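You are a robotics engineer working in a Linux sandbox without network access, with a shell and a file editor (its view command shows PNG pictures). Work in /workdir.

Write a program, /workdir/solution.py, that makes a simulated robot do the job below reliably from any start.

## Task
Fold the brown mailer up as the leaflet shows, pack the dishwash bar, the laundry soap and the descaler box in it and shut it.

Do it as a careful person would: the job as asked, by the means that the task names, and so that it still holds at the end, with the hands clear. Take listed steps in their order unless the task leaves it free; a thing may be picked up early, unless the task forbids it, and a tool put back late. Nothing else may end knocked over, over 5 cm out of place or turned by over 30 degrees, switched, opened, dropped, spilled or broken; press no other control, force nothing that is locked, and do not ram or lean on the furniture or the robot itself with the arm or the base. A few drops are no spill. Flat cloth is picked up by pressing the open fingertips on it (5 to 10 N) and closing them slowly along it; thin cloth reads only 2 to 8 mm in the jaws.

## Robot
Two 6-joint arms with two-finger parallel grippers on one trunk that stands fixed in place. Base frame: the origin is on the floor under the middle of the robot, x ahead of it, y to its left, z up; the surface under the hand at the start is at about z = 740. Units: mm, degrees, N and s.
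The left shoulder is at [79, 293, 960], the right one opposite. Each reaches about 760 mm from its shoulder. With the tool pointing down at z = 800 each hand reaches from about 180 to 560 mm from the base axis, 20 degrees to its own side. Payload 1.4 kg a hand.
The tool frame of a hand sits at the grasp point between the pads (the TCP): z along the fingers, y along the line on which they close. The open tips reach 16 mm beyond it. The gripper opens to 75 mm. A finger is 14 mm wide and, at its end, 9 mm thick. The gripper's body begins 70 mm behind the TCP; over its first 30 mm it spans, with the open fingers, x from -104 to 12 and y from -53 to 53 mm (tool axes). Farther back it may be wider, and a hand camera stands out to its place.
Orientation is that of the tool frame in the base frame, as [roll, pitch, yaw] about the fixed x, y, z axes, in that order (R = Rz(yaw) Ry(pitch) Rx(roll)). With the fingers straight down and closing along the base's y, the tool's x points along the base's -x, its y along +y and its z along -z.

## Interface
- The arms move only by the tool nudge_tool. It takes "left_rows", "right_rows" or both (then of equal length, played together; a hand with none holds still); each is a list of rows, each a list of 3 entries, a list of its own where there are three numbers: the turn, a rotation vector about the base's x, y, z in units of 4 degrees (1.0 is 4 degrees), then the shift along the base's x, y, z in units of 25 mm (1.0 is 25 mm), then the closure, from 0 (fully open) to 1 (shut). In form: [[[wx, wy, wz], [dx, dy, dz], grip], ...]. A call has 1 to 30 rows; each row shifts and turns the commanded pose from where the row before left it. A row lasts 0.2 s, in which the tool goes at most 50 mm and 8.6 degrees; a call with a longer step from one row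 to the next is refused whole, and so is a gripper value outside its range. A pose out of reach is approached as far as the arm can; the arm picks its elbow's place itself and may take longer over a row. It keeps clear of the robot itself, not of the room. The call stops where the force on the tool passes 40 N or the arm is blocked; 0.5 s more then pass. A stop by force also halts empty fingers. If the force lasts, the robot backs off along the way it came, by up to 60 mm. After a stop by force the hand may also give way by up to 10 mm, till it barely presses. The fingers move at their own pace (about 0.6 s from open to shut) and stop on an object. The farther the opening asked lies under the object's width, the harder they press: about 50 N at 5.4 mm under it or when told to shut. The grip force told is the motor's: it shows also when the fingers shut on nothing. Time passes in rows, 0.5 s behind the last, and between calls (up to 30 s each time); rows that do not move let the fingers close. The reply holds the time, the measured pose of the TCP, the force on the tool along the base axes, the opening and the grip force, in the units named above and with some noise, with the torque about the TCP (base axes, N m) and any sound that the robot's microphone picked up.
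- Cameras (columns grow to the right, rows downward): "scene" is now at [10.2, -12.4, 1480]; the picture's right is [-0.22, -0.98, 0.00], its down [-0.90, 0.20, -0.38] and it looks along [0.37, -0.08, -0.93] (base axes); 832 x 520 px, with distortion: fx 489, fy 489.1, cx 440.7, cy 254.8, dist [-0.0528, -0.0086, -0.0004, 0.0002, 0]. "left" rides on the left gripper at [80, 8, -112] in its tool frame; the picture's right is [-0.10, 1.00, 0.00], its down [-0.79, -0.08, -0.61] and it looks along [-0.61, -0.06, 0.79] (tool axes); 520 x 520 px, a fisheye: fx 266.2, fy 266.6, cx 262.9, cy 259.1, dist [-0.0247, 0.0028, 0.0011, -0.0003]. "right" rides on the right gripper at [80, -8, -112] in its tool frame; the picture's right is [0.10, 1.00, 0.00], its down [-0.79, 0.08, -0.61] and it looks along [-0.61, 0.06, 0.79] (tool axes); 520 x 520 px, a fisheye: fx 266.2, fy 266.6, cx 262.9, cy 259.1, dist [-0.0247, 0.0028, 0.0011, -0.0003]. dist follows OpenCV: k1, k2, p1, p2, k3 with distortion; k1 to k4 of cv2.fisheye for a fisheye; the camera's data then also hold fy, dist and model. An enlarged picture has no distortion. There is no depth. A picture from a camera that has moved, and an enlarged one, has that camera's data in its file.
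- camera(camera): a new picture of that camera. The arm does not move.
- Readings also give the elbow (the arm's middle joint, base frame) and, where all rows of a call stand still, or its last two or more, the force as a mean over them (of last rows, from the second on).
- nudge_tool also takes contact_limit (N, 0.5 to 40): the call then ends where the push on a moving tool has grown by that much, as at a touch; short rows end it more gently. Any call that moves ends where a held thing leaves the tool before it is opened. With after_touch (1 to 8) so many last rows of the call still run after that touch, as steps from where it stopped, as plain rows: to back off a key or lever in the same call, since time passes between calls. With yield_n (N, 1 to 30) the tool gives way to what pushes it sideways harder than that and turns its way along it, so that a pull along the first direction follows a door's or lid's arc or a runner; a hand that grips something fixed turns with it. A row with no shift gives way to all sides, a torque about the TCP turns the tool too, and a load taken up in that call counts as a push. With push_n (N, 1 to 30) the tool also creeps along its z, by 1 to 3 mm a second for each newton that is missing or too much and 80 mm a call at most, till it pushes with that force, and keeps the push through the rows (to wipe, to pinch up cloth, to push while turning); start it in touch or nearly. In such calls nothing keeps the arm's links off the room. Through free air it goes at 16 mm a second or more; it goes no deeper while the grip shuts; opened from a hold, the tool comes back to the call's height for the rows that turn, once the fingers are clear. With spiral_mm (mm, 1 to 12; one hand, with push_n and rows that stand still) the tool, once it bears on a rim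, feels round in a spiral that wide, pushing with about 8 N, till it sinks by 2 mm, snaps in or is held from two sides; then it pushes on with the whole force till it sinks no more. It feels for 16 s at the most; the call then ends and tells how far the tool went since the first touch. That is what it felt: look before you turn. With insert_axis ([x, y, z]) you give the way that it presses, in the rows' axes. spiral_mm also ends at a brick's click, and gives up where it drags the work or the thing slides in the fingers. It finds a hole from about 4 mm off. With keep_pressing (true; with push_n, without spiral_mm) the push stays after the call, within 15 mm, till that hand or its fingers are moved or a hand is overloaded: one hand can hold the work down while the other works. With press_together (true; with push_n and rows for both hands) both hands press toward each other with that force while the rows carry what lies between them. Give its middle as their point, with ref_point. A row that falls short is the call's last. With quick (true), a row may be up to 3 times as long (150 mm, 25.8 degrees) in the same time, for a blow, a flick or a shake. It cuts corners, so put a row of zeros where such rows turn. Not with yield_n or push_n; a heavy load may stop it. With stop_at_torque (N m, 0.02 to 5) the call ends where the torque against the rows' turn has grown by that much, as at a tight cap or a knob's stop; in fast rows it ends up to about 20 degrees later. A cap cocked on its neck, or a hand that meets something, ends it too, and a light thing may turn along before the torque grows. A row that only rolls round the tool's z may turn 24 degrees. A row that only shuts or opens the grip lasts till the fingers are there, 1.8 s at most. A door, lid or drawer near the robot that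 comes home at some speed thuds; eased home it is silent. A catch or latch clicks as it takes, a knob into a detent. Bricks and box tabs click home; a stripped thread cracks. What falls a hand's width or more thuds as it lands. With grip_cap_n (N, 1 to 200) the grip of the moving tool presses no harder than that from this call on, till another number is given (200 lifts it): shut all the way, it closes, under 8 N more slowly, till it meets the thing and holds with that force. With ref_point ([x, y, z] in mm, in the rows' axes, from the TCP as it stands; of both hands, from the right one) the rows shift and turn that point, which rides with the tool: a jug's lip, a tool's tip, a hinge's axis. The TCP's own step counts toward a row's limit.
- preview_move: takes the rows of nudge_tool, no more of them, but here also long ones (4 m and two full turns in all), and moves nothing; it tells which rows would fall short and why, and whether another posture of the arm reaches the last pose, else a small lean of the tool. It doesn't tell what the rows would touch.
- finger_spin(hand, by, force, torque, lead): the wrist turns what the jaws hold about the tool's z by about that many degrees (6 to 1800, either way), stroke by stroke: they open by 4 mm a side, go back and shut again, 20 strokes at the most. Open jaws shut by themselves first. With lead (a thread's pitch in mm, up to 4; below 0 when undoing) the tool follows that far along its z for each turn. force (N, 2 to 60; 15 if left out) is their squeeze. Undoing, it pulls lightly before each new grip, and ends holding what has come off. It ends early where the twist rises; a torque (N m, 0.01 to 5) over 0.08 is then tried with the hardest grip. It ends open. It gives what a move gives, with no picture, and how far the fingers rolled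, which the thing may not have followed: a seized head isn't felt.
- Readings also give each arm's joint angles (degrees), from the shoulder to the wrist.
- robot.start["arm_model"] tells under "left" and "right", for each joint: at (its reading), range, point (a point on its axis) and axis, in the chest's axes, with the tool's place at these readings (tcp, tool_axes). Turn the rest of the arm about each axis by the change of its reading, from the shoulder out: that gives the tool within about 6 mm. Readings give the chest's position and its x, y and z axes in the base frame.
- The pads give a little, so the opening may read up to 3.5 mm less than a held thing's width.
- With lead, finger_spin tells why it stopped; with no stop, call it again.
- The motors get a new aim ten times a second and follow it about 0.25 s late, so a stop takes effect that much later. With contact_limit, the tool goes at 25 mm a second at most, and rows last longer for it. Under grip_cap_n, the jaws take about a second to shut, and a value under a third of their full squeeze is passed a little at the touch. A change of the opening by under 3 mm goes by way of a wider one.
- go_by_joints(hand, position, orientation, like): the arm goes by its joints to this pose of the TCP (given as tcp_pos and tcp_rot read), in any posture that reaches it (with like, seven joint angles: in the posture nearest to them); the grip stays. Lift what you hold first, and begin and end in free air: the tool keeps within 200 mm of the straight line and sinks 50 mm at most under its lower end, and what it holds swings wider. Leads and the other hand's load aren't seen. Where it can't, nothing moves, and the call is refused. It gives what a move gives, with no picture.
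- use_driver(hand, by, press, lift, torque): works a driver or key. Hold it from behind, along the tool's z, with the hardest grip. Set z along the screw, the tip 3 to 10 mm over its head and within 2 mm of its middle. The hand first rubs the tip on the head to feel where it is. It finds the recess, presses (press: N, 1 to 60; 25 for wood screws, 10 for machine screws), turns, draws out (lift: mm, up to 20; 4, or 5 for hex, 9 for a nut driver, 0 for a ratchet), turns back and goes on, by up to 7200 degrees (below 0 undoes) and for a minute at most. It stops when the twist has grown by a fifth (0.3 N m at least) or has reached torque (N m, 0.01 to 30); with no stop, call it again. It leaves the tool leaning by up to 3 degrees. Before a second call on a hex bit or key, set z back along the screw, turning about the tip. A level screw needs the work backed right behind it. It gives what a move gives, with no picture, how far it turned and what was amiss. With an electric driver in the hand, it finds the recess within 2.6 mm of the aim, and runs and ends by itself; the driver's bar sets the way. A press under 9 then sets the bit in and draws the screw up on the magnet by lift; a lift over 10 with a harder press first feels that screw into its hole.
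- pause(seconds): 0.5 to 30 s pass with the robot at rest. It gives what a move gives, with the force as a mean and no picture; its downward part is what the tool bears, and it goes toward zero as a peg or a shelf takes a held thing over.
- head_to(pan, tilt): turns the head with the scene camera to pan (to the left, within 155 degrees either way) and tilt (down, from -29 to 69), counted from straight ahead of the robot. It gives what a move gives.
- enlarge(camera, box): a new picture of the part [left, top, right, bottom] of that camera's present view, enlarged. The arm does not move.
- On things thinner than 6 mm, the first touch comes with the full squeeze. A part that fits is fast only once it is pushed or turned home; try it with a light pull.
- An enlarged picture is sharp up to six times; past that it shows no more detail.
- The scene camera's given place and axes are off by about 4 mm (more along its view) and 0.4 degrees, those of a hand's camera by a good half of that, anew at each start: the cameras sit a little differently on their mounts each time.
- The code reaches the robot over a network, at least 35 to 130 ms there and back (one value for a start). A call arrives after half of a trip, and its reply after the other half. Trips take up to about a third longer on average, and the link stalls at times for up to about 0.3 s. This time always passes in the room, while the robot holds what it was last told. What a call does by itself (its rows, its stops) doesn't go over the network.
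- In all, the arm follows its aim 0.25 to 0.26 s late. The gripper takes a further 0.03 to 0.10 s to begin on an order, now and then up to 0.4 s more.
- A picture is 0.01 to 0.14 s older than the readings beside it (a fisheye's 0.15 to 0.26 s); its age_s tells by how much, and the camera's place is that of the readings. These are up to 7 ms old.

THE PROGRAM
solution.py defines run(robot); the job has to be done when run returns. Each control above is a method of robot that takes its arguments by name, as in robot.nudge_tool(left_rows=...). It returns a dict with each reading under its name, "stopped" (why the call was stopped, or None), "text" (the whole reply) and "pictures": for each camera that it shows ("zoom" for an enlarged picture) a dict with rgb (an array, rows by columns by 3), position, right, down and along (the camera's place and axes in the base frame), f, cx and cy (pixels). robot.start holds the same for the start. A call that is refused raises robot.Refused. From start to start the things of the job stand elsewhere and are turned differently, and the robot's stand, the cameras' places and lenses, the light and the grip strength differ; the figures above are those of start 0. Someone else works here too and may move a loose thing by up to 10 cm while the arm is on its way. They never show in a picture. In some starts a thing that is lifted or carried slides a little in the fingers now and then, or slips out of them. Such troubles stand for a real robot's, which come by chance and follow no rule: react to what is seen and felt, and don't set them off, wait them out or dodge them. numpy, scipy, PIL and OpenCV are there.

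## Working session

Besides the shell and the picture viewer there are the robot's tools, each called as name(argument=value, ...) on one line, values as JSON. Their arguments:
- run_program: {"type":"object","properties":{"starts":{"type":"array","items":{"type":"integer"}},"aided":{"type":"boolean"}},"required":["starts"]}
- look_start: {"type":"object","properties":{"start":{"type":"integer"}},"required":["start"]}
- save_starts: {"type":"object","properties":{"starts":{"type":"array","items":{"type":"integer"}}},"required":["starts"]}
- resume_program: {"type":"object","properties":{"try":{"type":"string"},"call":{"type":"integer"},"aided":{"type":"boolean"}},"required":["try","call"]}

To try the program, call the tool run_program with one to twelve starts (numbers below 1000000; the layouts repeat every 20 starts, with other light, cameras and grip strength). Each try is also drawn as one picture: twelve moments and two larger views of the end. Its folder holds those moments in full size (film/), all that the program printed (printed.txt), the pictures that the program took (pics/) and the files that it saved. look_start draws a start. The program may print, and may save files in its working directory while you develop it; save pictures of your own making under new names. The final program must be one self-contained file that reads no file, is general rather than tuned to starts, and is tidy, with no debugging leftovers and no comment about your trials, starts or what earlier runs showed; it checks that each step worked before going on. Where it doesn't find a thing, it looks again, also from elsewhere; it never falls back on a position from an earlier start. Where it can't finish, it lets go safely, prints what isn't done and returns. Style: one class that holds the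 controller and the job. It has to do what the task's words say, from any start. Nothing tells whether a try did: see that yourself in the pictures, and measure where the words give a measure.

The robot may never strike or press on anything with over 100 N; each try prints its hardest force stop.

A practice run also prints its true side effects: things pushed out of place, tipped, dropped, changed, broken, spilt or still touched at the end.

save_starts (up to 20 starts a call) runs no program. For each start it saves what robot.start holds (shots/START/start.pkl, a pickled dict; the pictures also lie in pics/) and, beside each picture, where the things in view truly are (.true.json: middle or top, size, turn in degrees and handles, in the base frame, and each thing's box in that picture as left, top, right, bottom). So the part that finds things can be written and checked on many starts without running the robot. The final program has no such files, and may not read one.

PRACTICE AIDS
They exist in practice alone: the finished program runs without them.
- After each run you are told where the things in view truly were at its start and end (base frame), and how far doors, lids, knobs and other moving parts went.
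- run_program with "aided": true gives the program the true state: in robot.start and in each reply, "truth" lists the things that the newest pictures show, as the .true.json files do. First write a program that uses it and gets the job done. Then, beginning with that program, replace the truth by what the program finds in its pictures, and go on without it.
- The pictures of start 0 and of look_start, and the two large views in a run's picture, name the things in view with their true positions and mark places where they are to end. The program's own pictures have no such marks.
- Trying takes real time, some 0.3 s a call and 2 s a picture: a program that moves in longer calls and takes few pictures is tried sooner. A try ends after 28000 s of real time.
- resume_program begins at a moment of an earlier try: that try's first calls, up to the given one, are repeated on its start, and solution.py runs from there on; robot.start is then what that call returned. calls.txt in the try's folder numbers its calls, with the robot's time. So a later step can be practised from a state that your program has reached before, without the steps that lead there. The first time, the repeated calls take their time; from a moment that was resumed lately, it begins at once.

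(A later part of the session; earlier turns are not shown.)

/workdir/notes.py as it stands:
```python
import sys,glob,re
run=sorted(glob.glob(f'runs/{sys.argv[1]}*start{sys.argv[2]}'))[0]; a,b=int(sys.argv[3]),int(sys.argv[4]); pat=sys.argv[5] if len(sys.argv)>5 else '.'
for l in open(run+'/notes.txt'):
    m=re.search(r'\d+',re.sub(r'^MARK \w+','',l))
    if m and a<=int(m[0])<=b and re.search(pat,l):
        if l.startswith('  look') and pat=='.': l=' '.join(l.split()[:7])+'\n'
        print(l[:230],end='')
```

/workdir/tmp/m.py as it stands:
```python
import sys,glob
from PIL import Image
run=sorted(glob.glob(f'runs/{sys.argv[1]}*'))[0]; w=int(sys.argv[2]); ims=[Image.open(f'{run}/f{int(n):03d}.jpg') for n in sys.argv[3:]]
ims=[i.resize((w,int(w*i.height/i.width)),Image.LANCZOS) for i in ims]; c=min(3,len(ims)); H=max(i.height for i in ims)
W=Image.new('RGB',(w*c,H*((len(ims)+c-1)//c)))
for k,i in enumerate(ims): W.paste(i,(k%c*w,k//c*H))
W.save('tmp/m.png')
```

run_program(starts=[9,11,15,16,17,18], aided=true)

```text
start 9: the program ran to its end; ended at 788 s after 529 calls; force stops 0; side effects: none; picture: runs/119_start9/film.png
truly, at the start (base frame, mm): brown mailer middle [383.0, -268.0, 741.0], turned -71.0 degrees; dishwash bar middle [559.0, 227.0, 752.0], turned 176.0 degrees; brown mailer inside top [387.0, -267.0, 743.0], turned -71.0 degrees; laundry soap middle [558.0, 142.0, 752.0], turned 180.0 degrees; descaler box middle [558.0, 57.0, 752.0], turned -177.0 degrees; bath cleaner card middle [296.0, 524.0, 778.0], turned -90.0 degrees; shelf divider middle [360.0, 347.0, 775.0], turned 0.0 degrees; shelf divider middle [410.0, 347.0, 775.0], turned 0.0 degrees; floor wash card middle [296.0, 636.0, 778.0], turned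 -90.0 degrees; shelf divider middle [460.0, 347.0, 775.0], turned 0.0 degrees; brown mailer left front ear middle [247.0, -173.0, 741.0], turned to -0.0 degrees (shut 90.0, open 0.0); brown mailer left outer wall middle [337.0, -136.0, 741.0], turned to 0.0 degrees (shut 90.0, open 0.0); brown mailer left wall top middle [326.0, -103.0, 741.0], turned to 0.0 degrees (shut 90.0, open 0.0); divider holder middle [460.0, 347.0, 750.0], turned -90.0 degrees; brown mailer front wall middle [291.0, -300.0, 741.0], turned to 0.0 degrees (shut 90.0, open 0.0); brown mailer left inner wall middle [314.0, -71.0, 741.0], turned to 0.0 degrees (shut 90.0, open 0.0)
truly, at the end (base frame, mm): brown mailer middle [342.0, -65.0, 741.0], turned -113.0 degrees; dishwash bar middle [320.0, -121.0, 751.0], turned 159.0 degrees; brown mailer inside top [346.0, -67.0, 743.0], turned -113.0 degrees; laundry soap middle [337.0, -75.0, 751.0], turned 160.0 degrees; descaler box middle [369.0, -9.0, 751.0], turned 157.0 degrees; bath cleaner card middle [296.0, 524.0, 778.0], turned -90.0 degrees; floor wash card middle [296.0, 636.0, 778.0], turned -90.0 degrees; shelf divider middle [360.0, 347.0, 775.0], turned 0.0 degrees; shelf divider middle [410.0, 347.0, 775.0], turned 0.0 degrees; shelf divider middle [460.0, 347.0, 775.0], turned 0.0 degrees; card holder middle [295.0, 692.0, 750.0], turned -90.0 degrees; divider holder middle [460.0, 347.0, 750.0], turned -90.0 degrees; toilet gel card middle [296.0, 748.0, 778.0], turned -90.0 degrees; shelf divider middle [510.0, 347.0, 775.0], turned 0.0 degrees; brown mailer right wall top middle [302.0, -162.0, 805.0], turned to 81.1 degrees (shut 90.0, open 0.0); brown mailer right outer wall middle [300.0, -165.0, 773.0], turned to 89.6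 degrees (shut 90.0, open 0.0)
truly, parts that move: brown mailer left front ear turns from 90 (shut) to 0 (open) degrees: -0 at the start, -23.4 to 151.7 on the way, 89.6 at the end; brown mailer left outer wall turns from 90 (shut) to 0 (open) degrees: 0 at the start, -0.7 to 90.4 on the way, 89.6 at the end; brown mailer left wall top turns from 90 (shut) to 0 (open) degrees: 0 at the start, 0 to 99.8 on the way, 84.9 at the end; brown mailer front wall turns from 90 (shut) to 0 (open) degrees: 0 at the start, 0 to 144.9 on the way, 86.7 at the end; brown mailer left inner wall turns from 90 (shut) to 0 (open) degrees: 0 at the start, 0 to 111.3 on the way, 94.4 at the end; brown mailer right front ear turns from 90 (shut) to 0 (open) degrees: -0 at the start, -23.4 to 155.4 on the way, 89.6 at the end; brown mailer right outer wall turns from 90 (shut) to 0 (open) degrees: 0 at the start, 0 to 90.5 on the way, 89.6 at the end; brown mailer right wall top turns from 90 (shut) to 0 (open) degrees: 0 at the start, -0.1 to 99.5 on the way, 81.1 at the end
[ready 25] [wr 66 94/93] [wl 93 93/94] [z 123 74/74 -71/-72] [start 155 26/26] [front 175 85/85] [lfe 199 89/90] [lbe 223 90/91] [rfe 247 92/92] [rbe 271 94/93 64/65 78/78] [stood 293 42/43 86/86] (stop 308 slid) ( 316 heard: click, click) [right 326 83/80 97/99] [second 347 41/42] (stop 360 slid) (stop 362 slid) ( 375 heard: click, click) [left 381 83/85 97/94] [packed 447] [lid 466 -2/-3] [tuck 493 67/69] [shut 529 91/96 87/86]

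start 11: the program ran to its end; ended at 864 s after 556 calls; force stops 0; side effects: none; picture: runs/119_start11/film.png
truly, at the start (base frame, mm): brown mailer middle [285.0, -186.0, 741.0], turned -88.0 degrees; dishwash bar middle [494.0, 184.0, 752.0], turned 74.0 degrees; brown mailer inside top [289.0, -186.0, 743.0], turned -88.0 degrees; laundry soap middle [411.0, 202.0, 752.0], turned 78.0 degrees; descaler box middle [328.0, 220.0, 752.0], turned 81.0 degrees; brown mailer left outer wall middle [280.0, -46.0, 741.0], turned to 0.0 degrees (shut 90.0, open 0.0); brown mailer left back ear middle [377.0, -47.0, 741.0], turned to 0.0 degrees (shut 90.0, open 0.0); brown mailer left wall top middle [278.0, -11.0, 741.0], turned to 0.0 degrees (shut 90.0, open 0.0); brown mailer back wall middle [383.0, -182.0, 741.0], turned to -0.0 degrees (shut 90.0, open 0.0); brown mailer left inner wall middle [277.0, 23.0, 741.0], turned to 0.0 degrees (shut 90.0, open 0.0); brown mailer left front ear middle [183.0, -55.0, 741.0], turned to -0.0 degrees (shut 90.0, open 0.0); shelf divider middle [310.0, 397.0, 775.0], turned 0.0 degrees; brown mailer front wall middle [188.0, -190.0, 741.0], turned to 0.0 degrees (shut 90.0, open 0.0); bath cleaner card middle [246.0, 574.0, 778.0], turned -90.0 degrees; shelf divider middle [360.0, 397.0, 775.0], turned 0.0 degrees; brown mailer left lid wing middle [476.0, -58.0, 741.0], turned to 0.0 degrees (shut 90.0, open 0.0)
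truly, at the end (base frame, mm): brown mailer middle [324.0, -84.0, 741.0], turned -111.0 degrees; dishwash bar middle [300.0, -145.0, 751.0], turned -20.0 degrees; brown mailer inside top [328.0, -86.0, 743.0], turned -111.0 degrees; laundry soap middle [322.0, -94.0, 751.0], turned -21.0 degrees; descaler box middle [344.0, -29.0, 751.0], turned -22.0 degrees; shelf divider middle [310.0, 397.0, 775.0], turned 0.0 degrees; bath cleaner card middle [246.0, 574.0, 778.0], turned -90.0 degrees; shelf divider middle [360.0, 397.0, 775.0], turned 0.0 degrees; shelf divider middle [410.0, 397.0, 775.0], turned 0.0 degrees; divider holder middle [410.0, 397.0, 750.0], turned -90.0 degrees; floor wash card middle [246.0, 686.0, 778.0], turned -90.0 degrees; shelf divider middle [460.0, 397.0, 775.0], turned 0.0 degrees; shelf divider middle [510.0, 397.0, 775.0], turned 0.0 degrees; brown mailer right wall top middle [286.0, -182.0, 805.0], turned to 81.6 degrees (shut 90.0, open 0.0); card holder middle [245.0, 742.0, 750.0], turned -90.0 degrees; brown mailer right outer wall middle [285.0, -185.0, 773.0], turned to 89.6 degrees (shut 90.0, open 0.0)
truly, parts that move: brown mailer left outer wall turns from 90 (shut) to 0 (open) degrees: 0 at the start, -0.8 to 90.4 on the way, 89.6 at the end; brown mailer left back ear turns from 90 (shut) to 0 (open) degrees: 0 at the start, -17.1 to 152.9 on the way, 89.6 at the end; brown mailer left wall top turns from 90 (shut) to 0 (open) degrees: 0 at the start, -1.2 to 99.5 on the way, 80 at the end; brown mailer back wall turns from 90 (shut) to 0 (open) degrees: -0 at the start, -0.1 to 143.9 on the way, 84.1 at the end; brown mailer left inner wall turns from 90 (shut) to 0 (open) degrees: 0 at the start, -1.1 to 111.4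 on the way, 99.2 at the end; brown mailer left front ear turns from 90 (shut) to 0 (open) degrees: -0 at the start, -27.9 to 155.4 on the way, 89.6 at the end; brown mailer front wall turns from 90 (shut) to 0 (open) degrees: 0 at the start, 0 to 146.5 on the way, 87.4 at the end; brown mailer left lid wing turns from 90 (shut) to 0 (open) degrees: 0 at the start, 0 to 172 on the way, 94.2 at the end
[ready 25] [wr 65 97/96] [wl 92 95/95] [z 120 71/72 -68/-68] [start 152 24/24] [front 172 86/86] [lfe 196 91/92] [lbe 220 91/91] [rfe 244 93/93] [rbe 268 92/92 64/64 79/79] [stood 290 44/46 87/87] (stop 305 slid) (stop 306 slid) ( 314 heard: click, click) [right 324 83/81 97/99] [second 345 40/43] (stop 360 slid) ( 372 heard: click, click) [left 378 83/80 97/99] [packed 445] [lid 464 -5/-8] [tuck 491 66/68] [shut 556 92/98 87/84]

start 15: the program ran to its end; ended at 806 s after 529 calls; force stops 1, the hardest at 40 N; side effects: none; picture: runs/119_start15/film.png
truly, at the start (base frame, mm): brown mailer middle [320.0, -86.0, 741.0], turned -61.0 degrees; dishwash bar middle [274.0, 273.0, 752.0], turned -105.0 degrees; brown mailer inside top [323.0, -84.0, 743.0], turned -61.0 degrees; laundry soap middle [357.0, 256.0, 752.0], turned -102.0 degrees; descaler box middle [440.0, 239.0, 752.0], turned -98.0 degrees; picking tray middle [357.0, 256.0, 745.0], turned -102.0 degrees; brown mailer front wall middle [235.0, -134.0, 741.0], turned to 0.0 degrees (shut 90.0, open 0.0); brown mailer left outer wall middle [251.0, 36.0, 741.0], turned to 0.0 degrees (shut 90.0, open 0.0); brown mailer left front ear middle [169.0, -16.0, 741.0], turned to -0.0 degrees (shut 90.0, open 0.0); brown mailer left wall top middle [234.0, 66.0, 741.0], turned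 to 0.0 degrees (shut 90.0, open 0.0); brown mailer back wall middle [405.0, -37.0, 741.0], turned to -0.0 degrees (shut 90.0, open 0.0); brown mailer left back ear middle [337.0, 79.0, 741.0], turned to 0.0 degrees (shut 90.0, open 0.0); brown mailer left lid wing middle [431.0, 116.0, 741.0], turned to 0.0 degrees (shut 90.0, open 0.0); brown mailer left inner wall middle [217.0, 96.0, 741.0], turned to 0.0 degrees (shut 90.0, open 0.0); shelf divider middle [310.0, 447.0, 775.0], turned 0.0 degrees; shelf divider middle [360.0, 447.0, 775.0], turned 0.0 degrees
truly, at the end (base frame, mm): brown mailer middle [339.0, -71.0, 741.0], turned -110.0 degrees; dishwash bar middle [320.0, -132.0, 751.0], turned 161.0 degrees; brown mailer inside top [343.0, -72.0, 743.0], turned -110.0 degrees; laundry soap middle [337.0, -79.0, 751.0], turned 159.0 degrees; descaler box middle [360.0, -16.0, 751.0], turned 161.0 degrees; shelf divider middle [310.0, 447.0, 775.0], turned 0.0 degrees; shelf divider middle [360.0, 447.0, 775.0], turned 0.0 degrees; bath cleaner card middle [246.0, 624.0, 778.0], turned -90.0 degrees; shelf divider middle [410.0, 447.0, 775.0], turned 0.0 degrees; divider holder middle [410.0, 447.0, 750.0], turned -90.0 degrees; shelf divider middle [460.0, 447.0, 775.0], turned 0.0 degrees; shelf divider middle [510.0, 447.0, 775.0], turned 0.0 degrees; picking tray middle [359.0, 255.0, 745.0], turned -101.0 degrees; brown mailer right wall top middle [303.0, -170.0, 805.0], turned to 86.4 degrees (shut 90.0, open 0.0); brown mailer right outer wall middle [302.0, -173.0, 773.0], turned to 89.5 degrees (shut 90.0, open 0.0); brown mailer right lid wing middle [312.0, -165.0, 778.0], turned to 89.1 degrees (shut 90.0, open 0.0)
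truly, parts that move: brown mailer front wall turns from 90 (shut) to 0 (open) degrees: 0 at the start, 0 to 147.2 on the way, 87.2 at the end; brown mailer left outer wall turns from 90 (shut) to 0 (open) degrees: 0 at the start, 0 to 90.5 on the way, 89.6 at the end; brown mailer left front ear turns from 90 (shut) to 0 (open) degrees: -0 at the start, -28.6 to 154.4 on the way, 89.6 at the end; brown mailer left wall top turns from 90 (shut) to 0 (open) degrees: 0 at the start, 0 to 99.4 on the way, 85.6 at the end; brown mailer back wall turns from 90 (shut) to 0 (open) degrees: -0 at the start, -0.1 to 150.7 on the way, 84.4 at the end; brown mailer left back ear turns from 90 (shut) to 0 (open) degrees: 0 at the start, -36.2 to 162.1 on the way, 89.6 at the end; brown mailer left lid wing turns from 90 (shut) to 0 (open) degrees: 0 at the start, 0 to 172 on the way, 93.5 at the end; brown mailer left inner wall turns from 90 (shut) to 0 (open) degrees: 0 at the start, 0 to 111.5 on the way, 93.8 at the end
[ready 25] [wr 52 94/93] [wl 79 95/94] [z 107 75/76 -72/-72] [start 139 24/25] (stop 149 row 10 (right hand): the force on the t) [front 160 87/87] [lfe 184 90/92] [lbe 208 95/96] [rfe 232 93/93] [rbe 256 95/94 67/67 78/77] [stood 278 44/44 87/87] (stop 294 slid) ( 301 heard: click, click) [right 311 83/88 97/92] [second 332 42/43] ( 358 heard: click, click) [left 364 83/86 97/94] [packed 436] [lid 455 -5/-6] [tuck 482 68/69] [shut 529 92/98 87/84]

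start 16: the program ran to its end; ended at 940 s after 601 calls; force stops 1, the hardest at 40 N; side effects: none; picture: runs/119_start16/film.png
truly, at the start (base frame, mm): brown mailer middle [271.0, -28.0, 741.0], turned -122.0 degrees; dishwash bar middle [453.0, 269.0, 752.0], turned 83.0 degrees; brown mailer inside top [274.0, -31.0, 743.0], turned -122.0 degrees; laundry soap middle [368.0, 275.0, 752.0], turned 86.0 degrees; descaler box middle [283.0, 280.0, 752.0], turned 90.0 degrees; brown mailer front wall middle [188.0, 24.0, 741.0], turned to 0.0 degrees (shut 90.0, open 0.0); brown mailer left outer wall middle [345.0, 90.0, 741.0], turned to 0.0 degrees (shut 90.0, open 0.0); brown mailer back wall middle [354.0, -81.0, 741.0], turned to -0.0 degrees (shut 90.0, open 0.0); brown mailer left front ear middle [261.0, 137.0, 741.0], turned to -0.0 degrees (shut 90.0, open 0.0); brown mailer left wall top middle [364.0, 120.0, 741.0], turned to 0.0 degrees (shut 90.0, open 0.0); brown mailer left back ear middle [424.0, 34.0, 741.0], turned to 0.0 degrees (shut 90.0, open 0.0); brown mailer right outer wall middle [196.0, -147.0, 741.0], turned to 0.0 degrees (shut 90.0, open 0.0); brown mailer left inner wall middle [382.0, 149.0, 741.0], turned to 0.0 degrees (shut 90.0, open 0.0); shelf divider middle [310.0, 447.0, 775.0], turned 0.0 degrees; shelf divider middle [260.0, 447.0, 775.0], turned 0.0 degrees; brown mailer right back ear middle [281.0, -194.0, 741.0], turned to 0.0 degrees (shut 90.0, open 0.0)
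truly, at the end (base frame, mm): brown mailer middle [354.0, -72.0, 741.0], turned -112.0 degrees; dishwash bar middle [334.0, -124.0, 751.0], turned -23.0 degrees; brown mailer inside top [357.0, -73.0, 743.0], turned -112.0 degrees; laundry soap middle [351.0, -81.0, 751.0], turned -23.0 degrees; descaler box middle [378.0, -14.0, 751.0], turned -23.0 degrees; shelf divider middle [260.0, 447.0, 775.0], turned 0.0 degrees; shelf divider middle [310.0, 447.0, 775.0], turned 0.0 degrees; shelf divider middle [360.0, 447.0, 775.0], turned 0.0 degrees; shelf divider middle [410.0, 447.0, 775.0], turned 0.0 degrees; divider holder middle [360.0, 447.0, 750.0], turned -90.0 degrees; shelf divider middle [460.0, 447.0, 775.0], turned 0.0 degrees; picking tray middle [368.0, 275.0, 745.0], turned 86.0 degrees; brown mailer right wall top middle [313.0, -169.0, 805.0], turned to 86.1 degrees (shut 90.0, open 0.0); brown mailer right outer wall middle [312.0, -172.0, 773.0], turned to 89.5 degrees (shut 90.0, open 0.0); brown mailer right lid wing middle [322.0, -164.0, 778.0], turned to 89.1 degrees (shut 90.0, open 0.0); brown mailer right inner wall middle [315.0, -165.0, 774.0], turned to 93.2 degrees (shut 90.0, open 0.0)
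truly, parts that move: brown mailer front wall turns from 90 (shut) to 0 (open) degrees: 0 at the start, 0 to 147 on the way, 88.2 at the end; brown mailer left outer wall turns from 90 (shut) to 0 (open) degrees: 0 at the start, 0 to 90.5 on the way, 89.5 at the end; brown mailer back wall turns from 90 (shut) to 0 (open) degrees: -0 at the start, -0.1 to 152 on the way, 86.4 at the end; brown mailer left front ear turns from 90 (shut) to 0 (open) degrees: -0 at the start, -27.9 to 156.9 on the way, 89.6 at the end; brown mailer left wall top turns from 90 (shut) to 0 (open) degrees: 0 at the start, 0 to 99.1 on the way, 92 at the end; brown mailer left back ear turns from 90 (shut) to 0 (open) degrees: 0 at the start, -40.4 to 162.7 on the way, 89.5 at the end; brown mailer right outer wall turns from 90 (shut) to 0 (open) degrees: 0 at the start, 0 to 90.5 on the way, 89.5 at the end; brown mailer left inner wall turns from 90 (shut) to 0 (open) degrees: 0 at the start, 0 to 111 on the way, 87.4 at the end
[ready 25] [wr 98 96/94] [wl 125 95/95] [z 154 76/77 -70/-70] [start 186 23/24] (stop 196 row 9 (right hand): the force on the to) [front 207 87/86] [lfe 231 92/93] [lbe 255 97/97] [rfe 279 92/93] [rbe 303 95/94 71/71 79/78] [stood 325 44/45 87/87] (stop 340 slid) ( 348 heard: click, click) [right 358 83/88 97/91] [second 379 40/42] (stop 393 slid) ( 406 heard: click, click) [left 412 83/93 97/87] [packed 480] [lid 499 -6/-6] [tuck 526 67/68] GAVE UP the card does not stay folded

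start 17: the program ran to its end; ended at 828 s after 542 calls; force stops 2, the hardest at 40 N; side effects: none; picture: runs/119_start17/film.png
truly, at the start (base frame, mm): brown mailer middle [333.0, -169.0, 741.0], turned -89.0 degrees; dishwash bar middle [358.0, 175.0, 752.0], turned -110.0 degrees; brown mailer inside top [337.0, -169.0, 743.0], turned -89.0 degrees; laundry soap middle [439.0, 151.0, 752.0], turned -107.0 degrees; descaler box middle [520.0, 127.0, 752.0], turned -103.0 degrees; brown mailer back wall middle [431.0, -168.0, 741.0], turned to -0.0 degrees (shut 90.0, open 0.0); brown mailer front wall middle [235.0, -170.0, 741.0], turned to 0.0 degrees (shut 90.0, open 0.0); brown mailer right outer wall middle [334.0, -309.0, 741.0], turned to 0.0 degrees (shut 90.0, open 0.0); brown mailer right back ear middle [431.0, -303.0, 741.0], turned to 0.0 degrees (shut 90.0, open 0.0); brown mailer right wall top middle [335.0, -344.0, 741.0], turned to 0.0 degrees (shut 90.0, open 0.0); brown mailer left outer wall middle [331.0, -29.0, 741.0], turned to 0.0 degrees (shut 90.0, open 0.0); brown mailer right front ear middle [238.0, -305.0, 741.0], turned to 0.0 degrees (shut 90.0, open 0.0); brown mailer left inner wall middle [330.0, 40.0, 741.0], turned to 0.0 degrees (shut 90.0, open 0.0); brown mailer left back ear middle [428.0, -33.0, 741.0], turned to 0.0 degrees (shut 90.0, open 0.0); brown mailer lid middle [527.0, -167.0, 741.0], turned to -0.0 degrees (shut 90.0, open 0.0); brown mailer left wall top middle [331.0, 6.0, 741.0], turned to 0.0 degrees (shut 90.0, open 0.0)
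truly, at the end (base frame, mm): brown mailer middle [344.0, -72.0, 741.0], turned -108.0 degrees; dishwash bar middle [324.0, -132.0, 751.0], turned 164.0 degrees; brown mailer inside top [348.0, -73.0, 743.0], turned -108.0 degrees; laundry soap middle [343.0, -75.0, 751.0], turned 162.0 degrees; descaler box middle [363.0, -16.0, 751.0], turned 161.0 degrees; bath cleaner card middle [296.0, 524.0, 778.0], turned -90.0 degrees; shelf divider middle [360.0, 347.0, 775.0], turned 0.0 degrees; floor wash card middle [296.0, 636.0, 778.0], turned -90.0 degrees; shelf divider middle [410.0, 347.0, 775.0], turned 0.0 degrees; shelf divider middle [460.0, 347.0, 775.0], turned 0.0 degrees; card holder middle [295.0, 692.0, 750.0], turned -90.0 degrees; divider holder middle [460.0, 347.0, 750.0], turned -90.0 degrees; shelf divider middle [510.0, 347.0, 775.0], turned 0.0 degrees; toilet gel card middle [296.0, 748.0, 778.0], turned -90.0 degrees; brown mailer right wall top middle [311.0, -172.0, 804.0], turned to 90.8 degrees (shut 90.0, open 0.0); brown mailer right outer wall middle [310.0, -175.0, 773.0], turned to 89.5 degrees (shut 90.0, open 0.0)
truly, parts that move: brown mailer back wall turns from 90 (shut) to 0 (open) degrees: -0 at the start, -0.1 to 145.7 on the way, 84.7 at the end; brown mailer front wall turns from 90 (shut) to 0 (open) degrees: 0 at the start, 0 to 147.4 on the way, 87.5 at the end; brown mailer right outer wall turns from 90 (shut) to 0 (open) degrees: 0 at the start, 0 to 90.4 on the way, 89.5 at the end; brown mailer right back ear turns from 90 (shut) to 0 (open) degrees: 0 at the start, -21.4 to 153.3 on the way, 89.5 at the end; brown mailer right wall top turns from 90 (shut) to 0 (open) degrees: 0 at the start, -0.2 to 99.2 on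 the way, 90.8 at the end; brown mailer left outer wall turns from 90 (shut) to 0 (open) degrees: 0 at the start, -0.8 to 90.4 on the way, 89.5 at the end; brown mailer right front ear turns from 90 (shut) to 0 (open) degrees: 0 at the start, -29.4 to 161.3 on the way, 89.6 at the end; brown mailer left inner wall turns from 90 (shut) to 0 (open) degrees: 0 at the start, 0 to 111 on the way, 92.2 at the end
[ready 25] [wr 66 94/94] [wl 93 92/92] [z 122 72/73 -68/-69] [start 154 28/27] (stop 164 row 8 (right hand): the force on the to) (stop 165 row 13 (right hand): the force on the t) [front 177 87/87] [lfe 201 92/92] [lbe 225 91/92] [rfe 249 95/96] [rbe 273 92/91 65/65 76/76] [stood 295 43/44 87/87] ( 317 heard: click, click) [right 327 83/93 97/87] [second 348 41/42] (stop 361 slid) (stop 363 slid) ( 376 heard: click, click) [left 382 83/87 97/92] [packed 448] [lid 467 -2/-3] [tuck 494 67/68] [shut 542 88/97 87/85]

start 18: the program ran to its end; ended at 794 s after 525 calls; force stops 0; side effects: none; picture: runs/119_start18/film.png
truly, at the start (base frame, mm): brown mailer middle [266.0, -117.0, 741.0], turned -72.0 degrees; dishwash bar middle [509.0, 225.0, 752.0], turned 76.0 degrees; brown mailer inside top [270.0, -115.0, 743.0], turned -72.0 degrees; laundry soap middle [426.0, 241.0, 752.0], turned 79.0 degrees; descaler box middle [342.0, 257.0, 752.0], turned 83.0 degrees; brown mailer back wall middle [360.0, -87.0, 741.0], turned to -0.0 degrees (shut 90.0, open 0.0); brown mailer left back ear middle [318.0, 41.0, 741.0], turned to 0.0 degrees (shut 90.0, open 0.0); brown mailer lid middle [452.0, -58.0, 741.0], turned to 0.0 degrees (shut 90.0, open 0.0); brown mailer left outer wall middle [224.0, 17.0, 741.0], turned to 0.0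 degrees (shut 90.0, open 0.0); picking tray middle [426.0, 241.0, 745.0], turned 79.0 degrees; brown mailer left lid wing middle [417.0, 58.0, 741.0], turned to 0.0 degrees (shut 90.0, open 0.0); brown mailer left wall top middle [214.0, 50.0, 741.0], turned to 0.0 degrees (shut 90.0, open 0.0); brown mailer right back ear middle [399.0, -216.0, 741.0], turned to 0.0 degrees (shut 90.0, open 0.0); brown mailer front wall middle [173.0, -146.0, 741.0], turned to 0.0 degrees (shut 90.0, open 0.0); brown mailer right outer wall middle [309.0, -250.0, 741.0], turned to 0.0 degrees (shut 90.0, open 0.0); brown mailer left inner wall middle [203.0, 83.0, 741.0], turned to 0.0 degrees (shut 90.0, open 0.0)
truly, at the end (base frame, mm): brown mailer middle [326.0, -70.0, 741.0], turned -109.0 degrees; dishwash bar middle [302.0, -123.0, 751.0], turned -18.0 degrees; brown mailer inside top [330.0, -72.0, 743.0], turned -109.0 degrees; laundry soap middle [320.0, -78.0, 751.0], turned -16.0 degrees; descaler box middle [340.0, -13.0, 751.0], turned -19.0 degrees; shelf divider middle [260.0, 447.0, 775.0], turned 0.0 degrees; shelf divider middle [310.0, 447.0, 775.0], turned 0.0 degrees; shelf divider middle [360.0, 447.0, 775.0], turned 0.0 degrees; shelf divider middle [410.0, 447.0, 775.0], turned 0.0 degrees; divider holder middle [360.0, 447.0, 750.0], turned -90.0 degrees; shelf divider middle [460.0, 447.0, 775.0], turned 0.0 degrees; brown mailer right wall top middle [292.0, -170.0, 805.0], turned to 84.8 degrees (shut 90.0, open 0.0); brown mailer right outer wall middle [290.0, -173.0, 773.0], turned to 89.6 degrees (shut 90.0, open 0.0); picking tray middle [426.0, 242.0, 745.0], turned 79.0 degrees; brown mailer right inner wall middle [293.0, -166.0, 774.0],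 turned to 94.5 degrees (shut 90.0, open 0.0); brown mailer right lid wing middle [297.0, -164.0, 779.0], turned to 89.1 degrees (shut 90.0, open 0.0)
truly, parts that move: brown mailer back wall turns from 90 (shut) to 0 (open) degrees: -0 at the start, -0.1 to 145 on the way, 87.5 at the end; brown mailer left back ear turns from 90 (shut) to 0 (open) degrees: 0 at the start, -19.6 to 156.5 on the way, 89.6 at the end; brown mailer lid turns from 90 (shut) to 0 (open) degrees: 0 at the start, -123.4 to 94.5 on the way, 94.5 at the end; brown mailer left outer wall turns from 90 (shut) to 0 (open) degrees: 0 at the start, -1 to 90.5 on the way, 89.5 at the end; brown mailer left lid wing turns from 90 (shut) to 0 (open) degrees: 0 at the start, 0 to 172 on the way, 92.9 at the end; brown mailer left wall top turns from 90 (shut) to 0 (open) degrees: 0 at the start, 0 to 99.2 on the way, 86.2 at the end; brown mailer right back ear turns from 90 (shut) to 0 (open) degrees: 0 at the start, -19.6 to 155.2 on the way, 89.6 at the end; brown mailer front wall turns from 90 (shut) to 0 (open) degrees: 0 at the start, 0 to 145.5 on the way, 85.4 at the end
[ready 25] [wr 65 95/94] [wl 92 94/94] [z 121 73/73 -70/-70] [start 153 24/24] [front 173 85/85] [lfe 197 90/91] [lbe 221 93/93] [rfe 245 93/93] [rbe 269 93/92 64/65 79/79] [stood 291 43/44 86/86] ( 313 heard: click, click) [right 323 83/82 97/97] [second 344 40/43] (stop 356 slid) ( 371 heard: click, click) [left 377 83/86 97/93] [packed 442] [lid 461 -5/-6] [tuck 488 67/68] (stop 510 slid) [shut 525 90/94 87/88]
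```

```bash
cd /workdir && for s in 11 15 16 17; do echo == $s; a=$(grep "MARK tuck" runs/119_start$s/notes.txt | awk '{print $3}'); python3 notes.py 119 $s $a 700 'look' | sed 's/rw=.*b=87//; s/lbe=.*li=97//' | cut -c1-90 | tr '\n' '|'; echo; done; python3 notes.py 119 16 540 575 '^\d+ (shut|free)' | cut -c1-160;  python3 tmp/m.py 119_start16 650 $(ls runs/119_start16/f5[5-9]*.jpg | sed 's/.*\/f//; s/.jpg//' | head -3)
```

```text
== 11
  look 494 left 332 0.83 M 345,-79,-114 l=-7   t=69|  look 527 right 301 0.88 M 334,-72,-111 l=86   t=86|  look 530 left 216 0.75 M 333,-76,-110 l=89   t=86|  look 541 right 259 0.84 M 336,-75,-110 l=84   t=86|  look 544 left 221 0.72 M 334,-78,-110 l=88   t=86|  look 555 right 349 0.85 M 338,-74,-110 l=92   t=86|
== 15
  look 485 left 335 0.87 M 350,-75,-113 l=-4   t=71|  look 514 right 299 0.91 M 339,-74,-111 l=85   t=86|  look 517 left 203 0.73 M 341,-75,-111 l=88   t=86|  look 528 right 361 0.88 M 340,-76,-110 l=92   t=86|
== 16
  look 529 left 306 0.92 M 364,-71,-114 l=-9   t=71|  look 558 right 300 0.89 M 353,-68,-112 l=86   t=86|  look 561 left 282 0.75 M 352,-68,-112 l=91   t=86|  look 572 right 264 0.87 M 353,-70,-112 l=85   t=86|  look 575 left 257 0.74 M 353,-69,-112 l=91   t=86|  look 586 right 267 0.88 M 353,-69,-112 l=85   t=86|  look 589 left 283 0.76 M 352,-68,-112 l=90   t=86|  look 600 right 262 0.85 M 353,-69,-112 l=85   t=86|
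== 17
  look 497 left 318 0.83 M 351,-79,-111 l=-6   t=71|  look 527 right 265 0.87 M 341,-75,-109 l=84   t=86|  look 530 left 170 0.73 M 339,-78,-109 l=87   t=86|  look 541 right 294 0.83 M 340,-75,-109 l=88   t=86|
546 shut l:0,-57,67 lag4,11,6 F-1,1,2 w75.1 bw=86 l=89 tf=90 M=(353,-71,-112,0)
548 shut l:-1,-59,63 lag3,8,4 F-1,0,1 w75.1 l=94 tf=85
549 shut l:-3,-59,61 lag3,10,9 F-2,-4,13 w75.0 l=96 tf=84
550 shut l:-4,-60,60 lag7,20,14 F-1,-2,20 w75.0 
552 shut l:-4,-60,60 lag7,20,13 F0,-3,18 w75.1 
553 free l:-6,-60,109 lag-2,0,-1 F0,-1,-2 w75.1 
562 shut l:-4,-66,61 lag1,2,0 F0,-1,1 w75.1 
563 shut l:-6,-66,61 lag-1,0,2 F-2,-6,8 w74.9 tf=83
564 shut l:-6,-65,60 lag1,4,9 F0,-7,19 w74.7 l=97 tf=82
565 shut l:-7,-66,59 lag6,14,13 F-2,-5,26 w74.7 
567 shut l:-6,-65,61 lag6,13,8 F-1,-4,18 w75.1 
568 free l:-7,-65,108 lag-1,0,-2 F-1,-2,0 w75.0 
```

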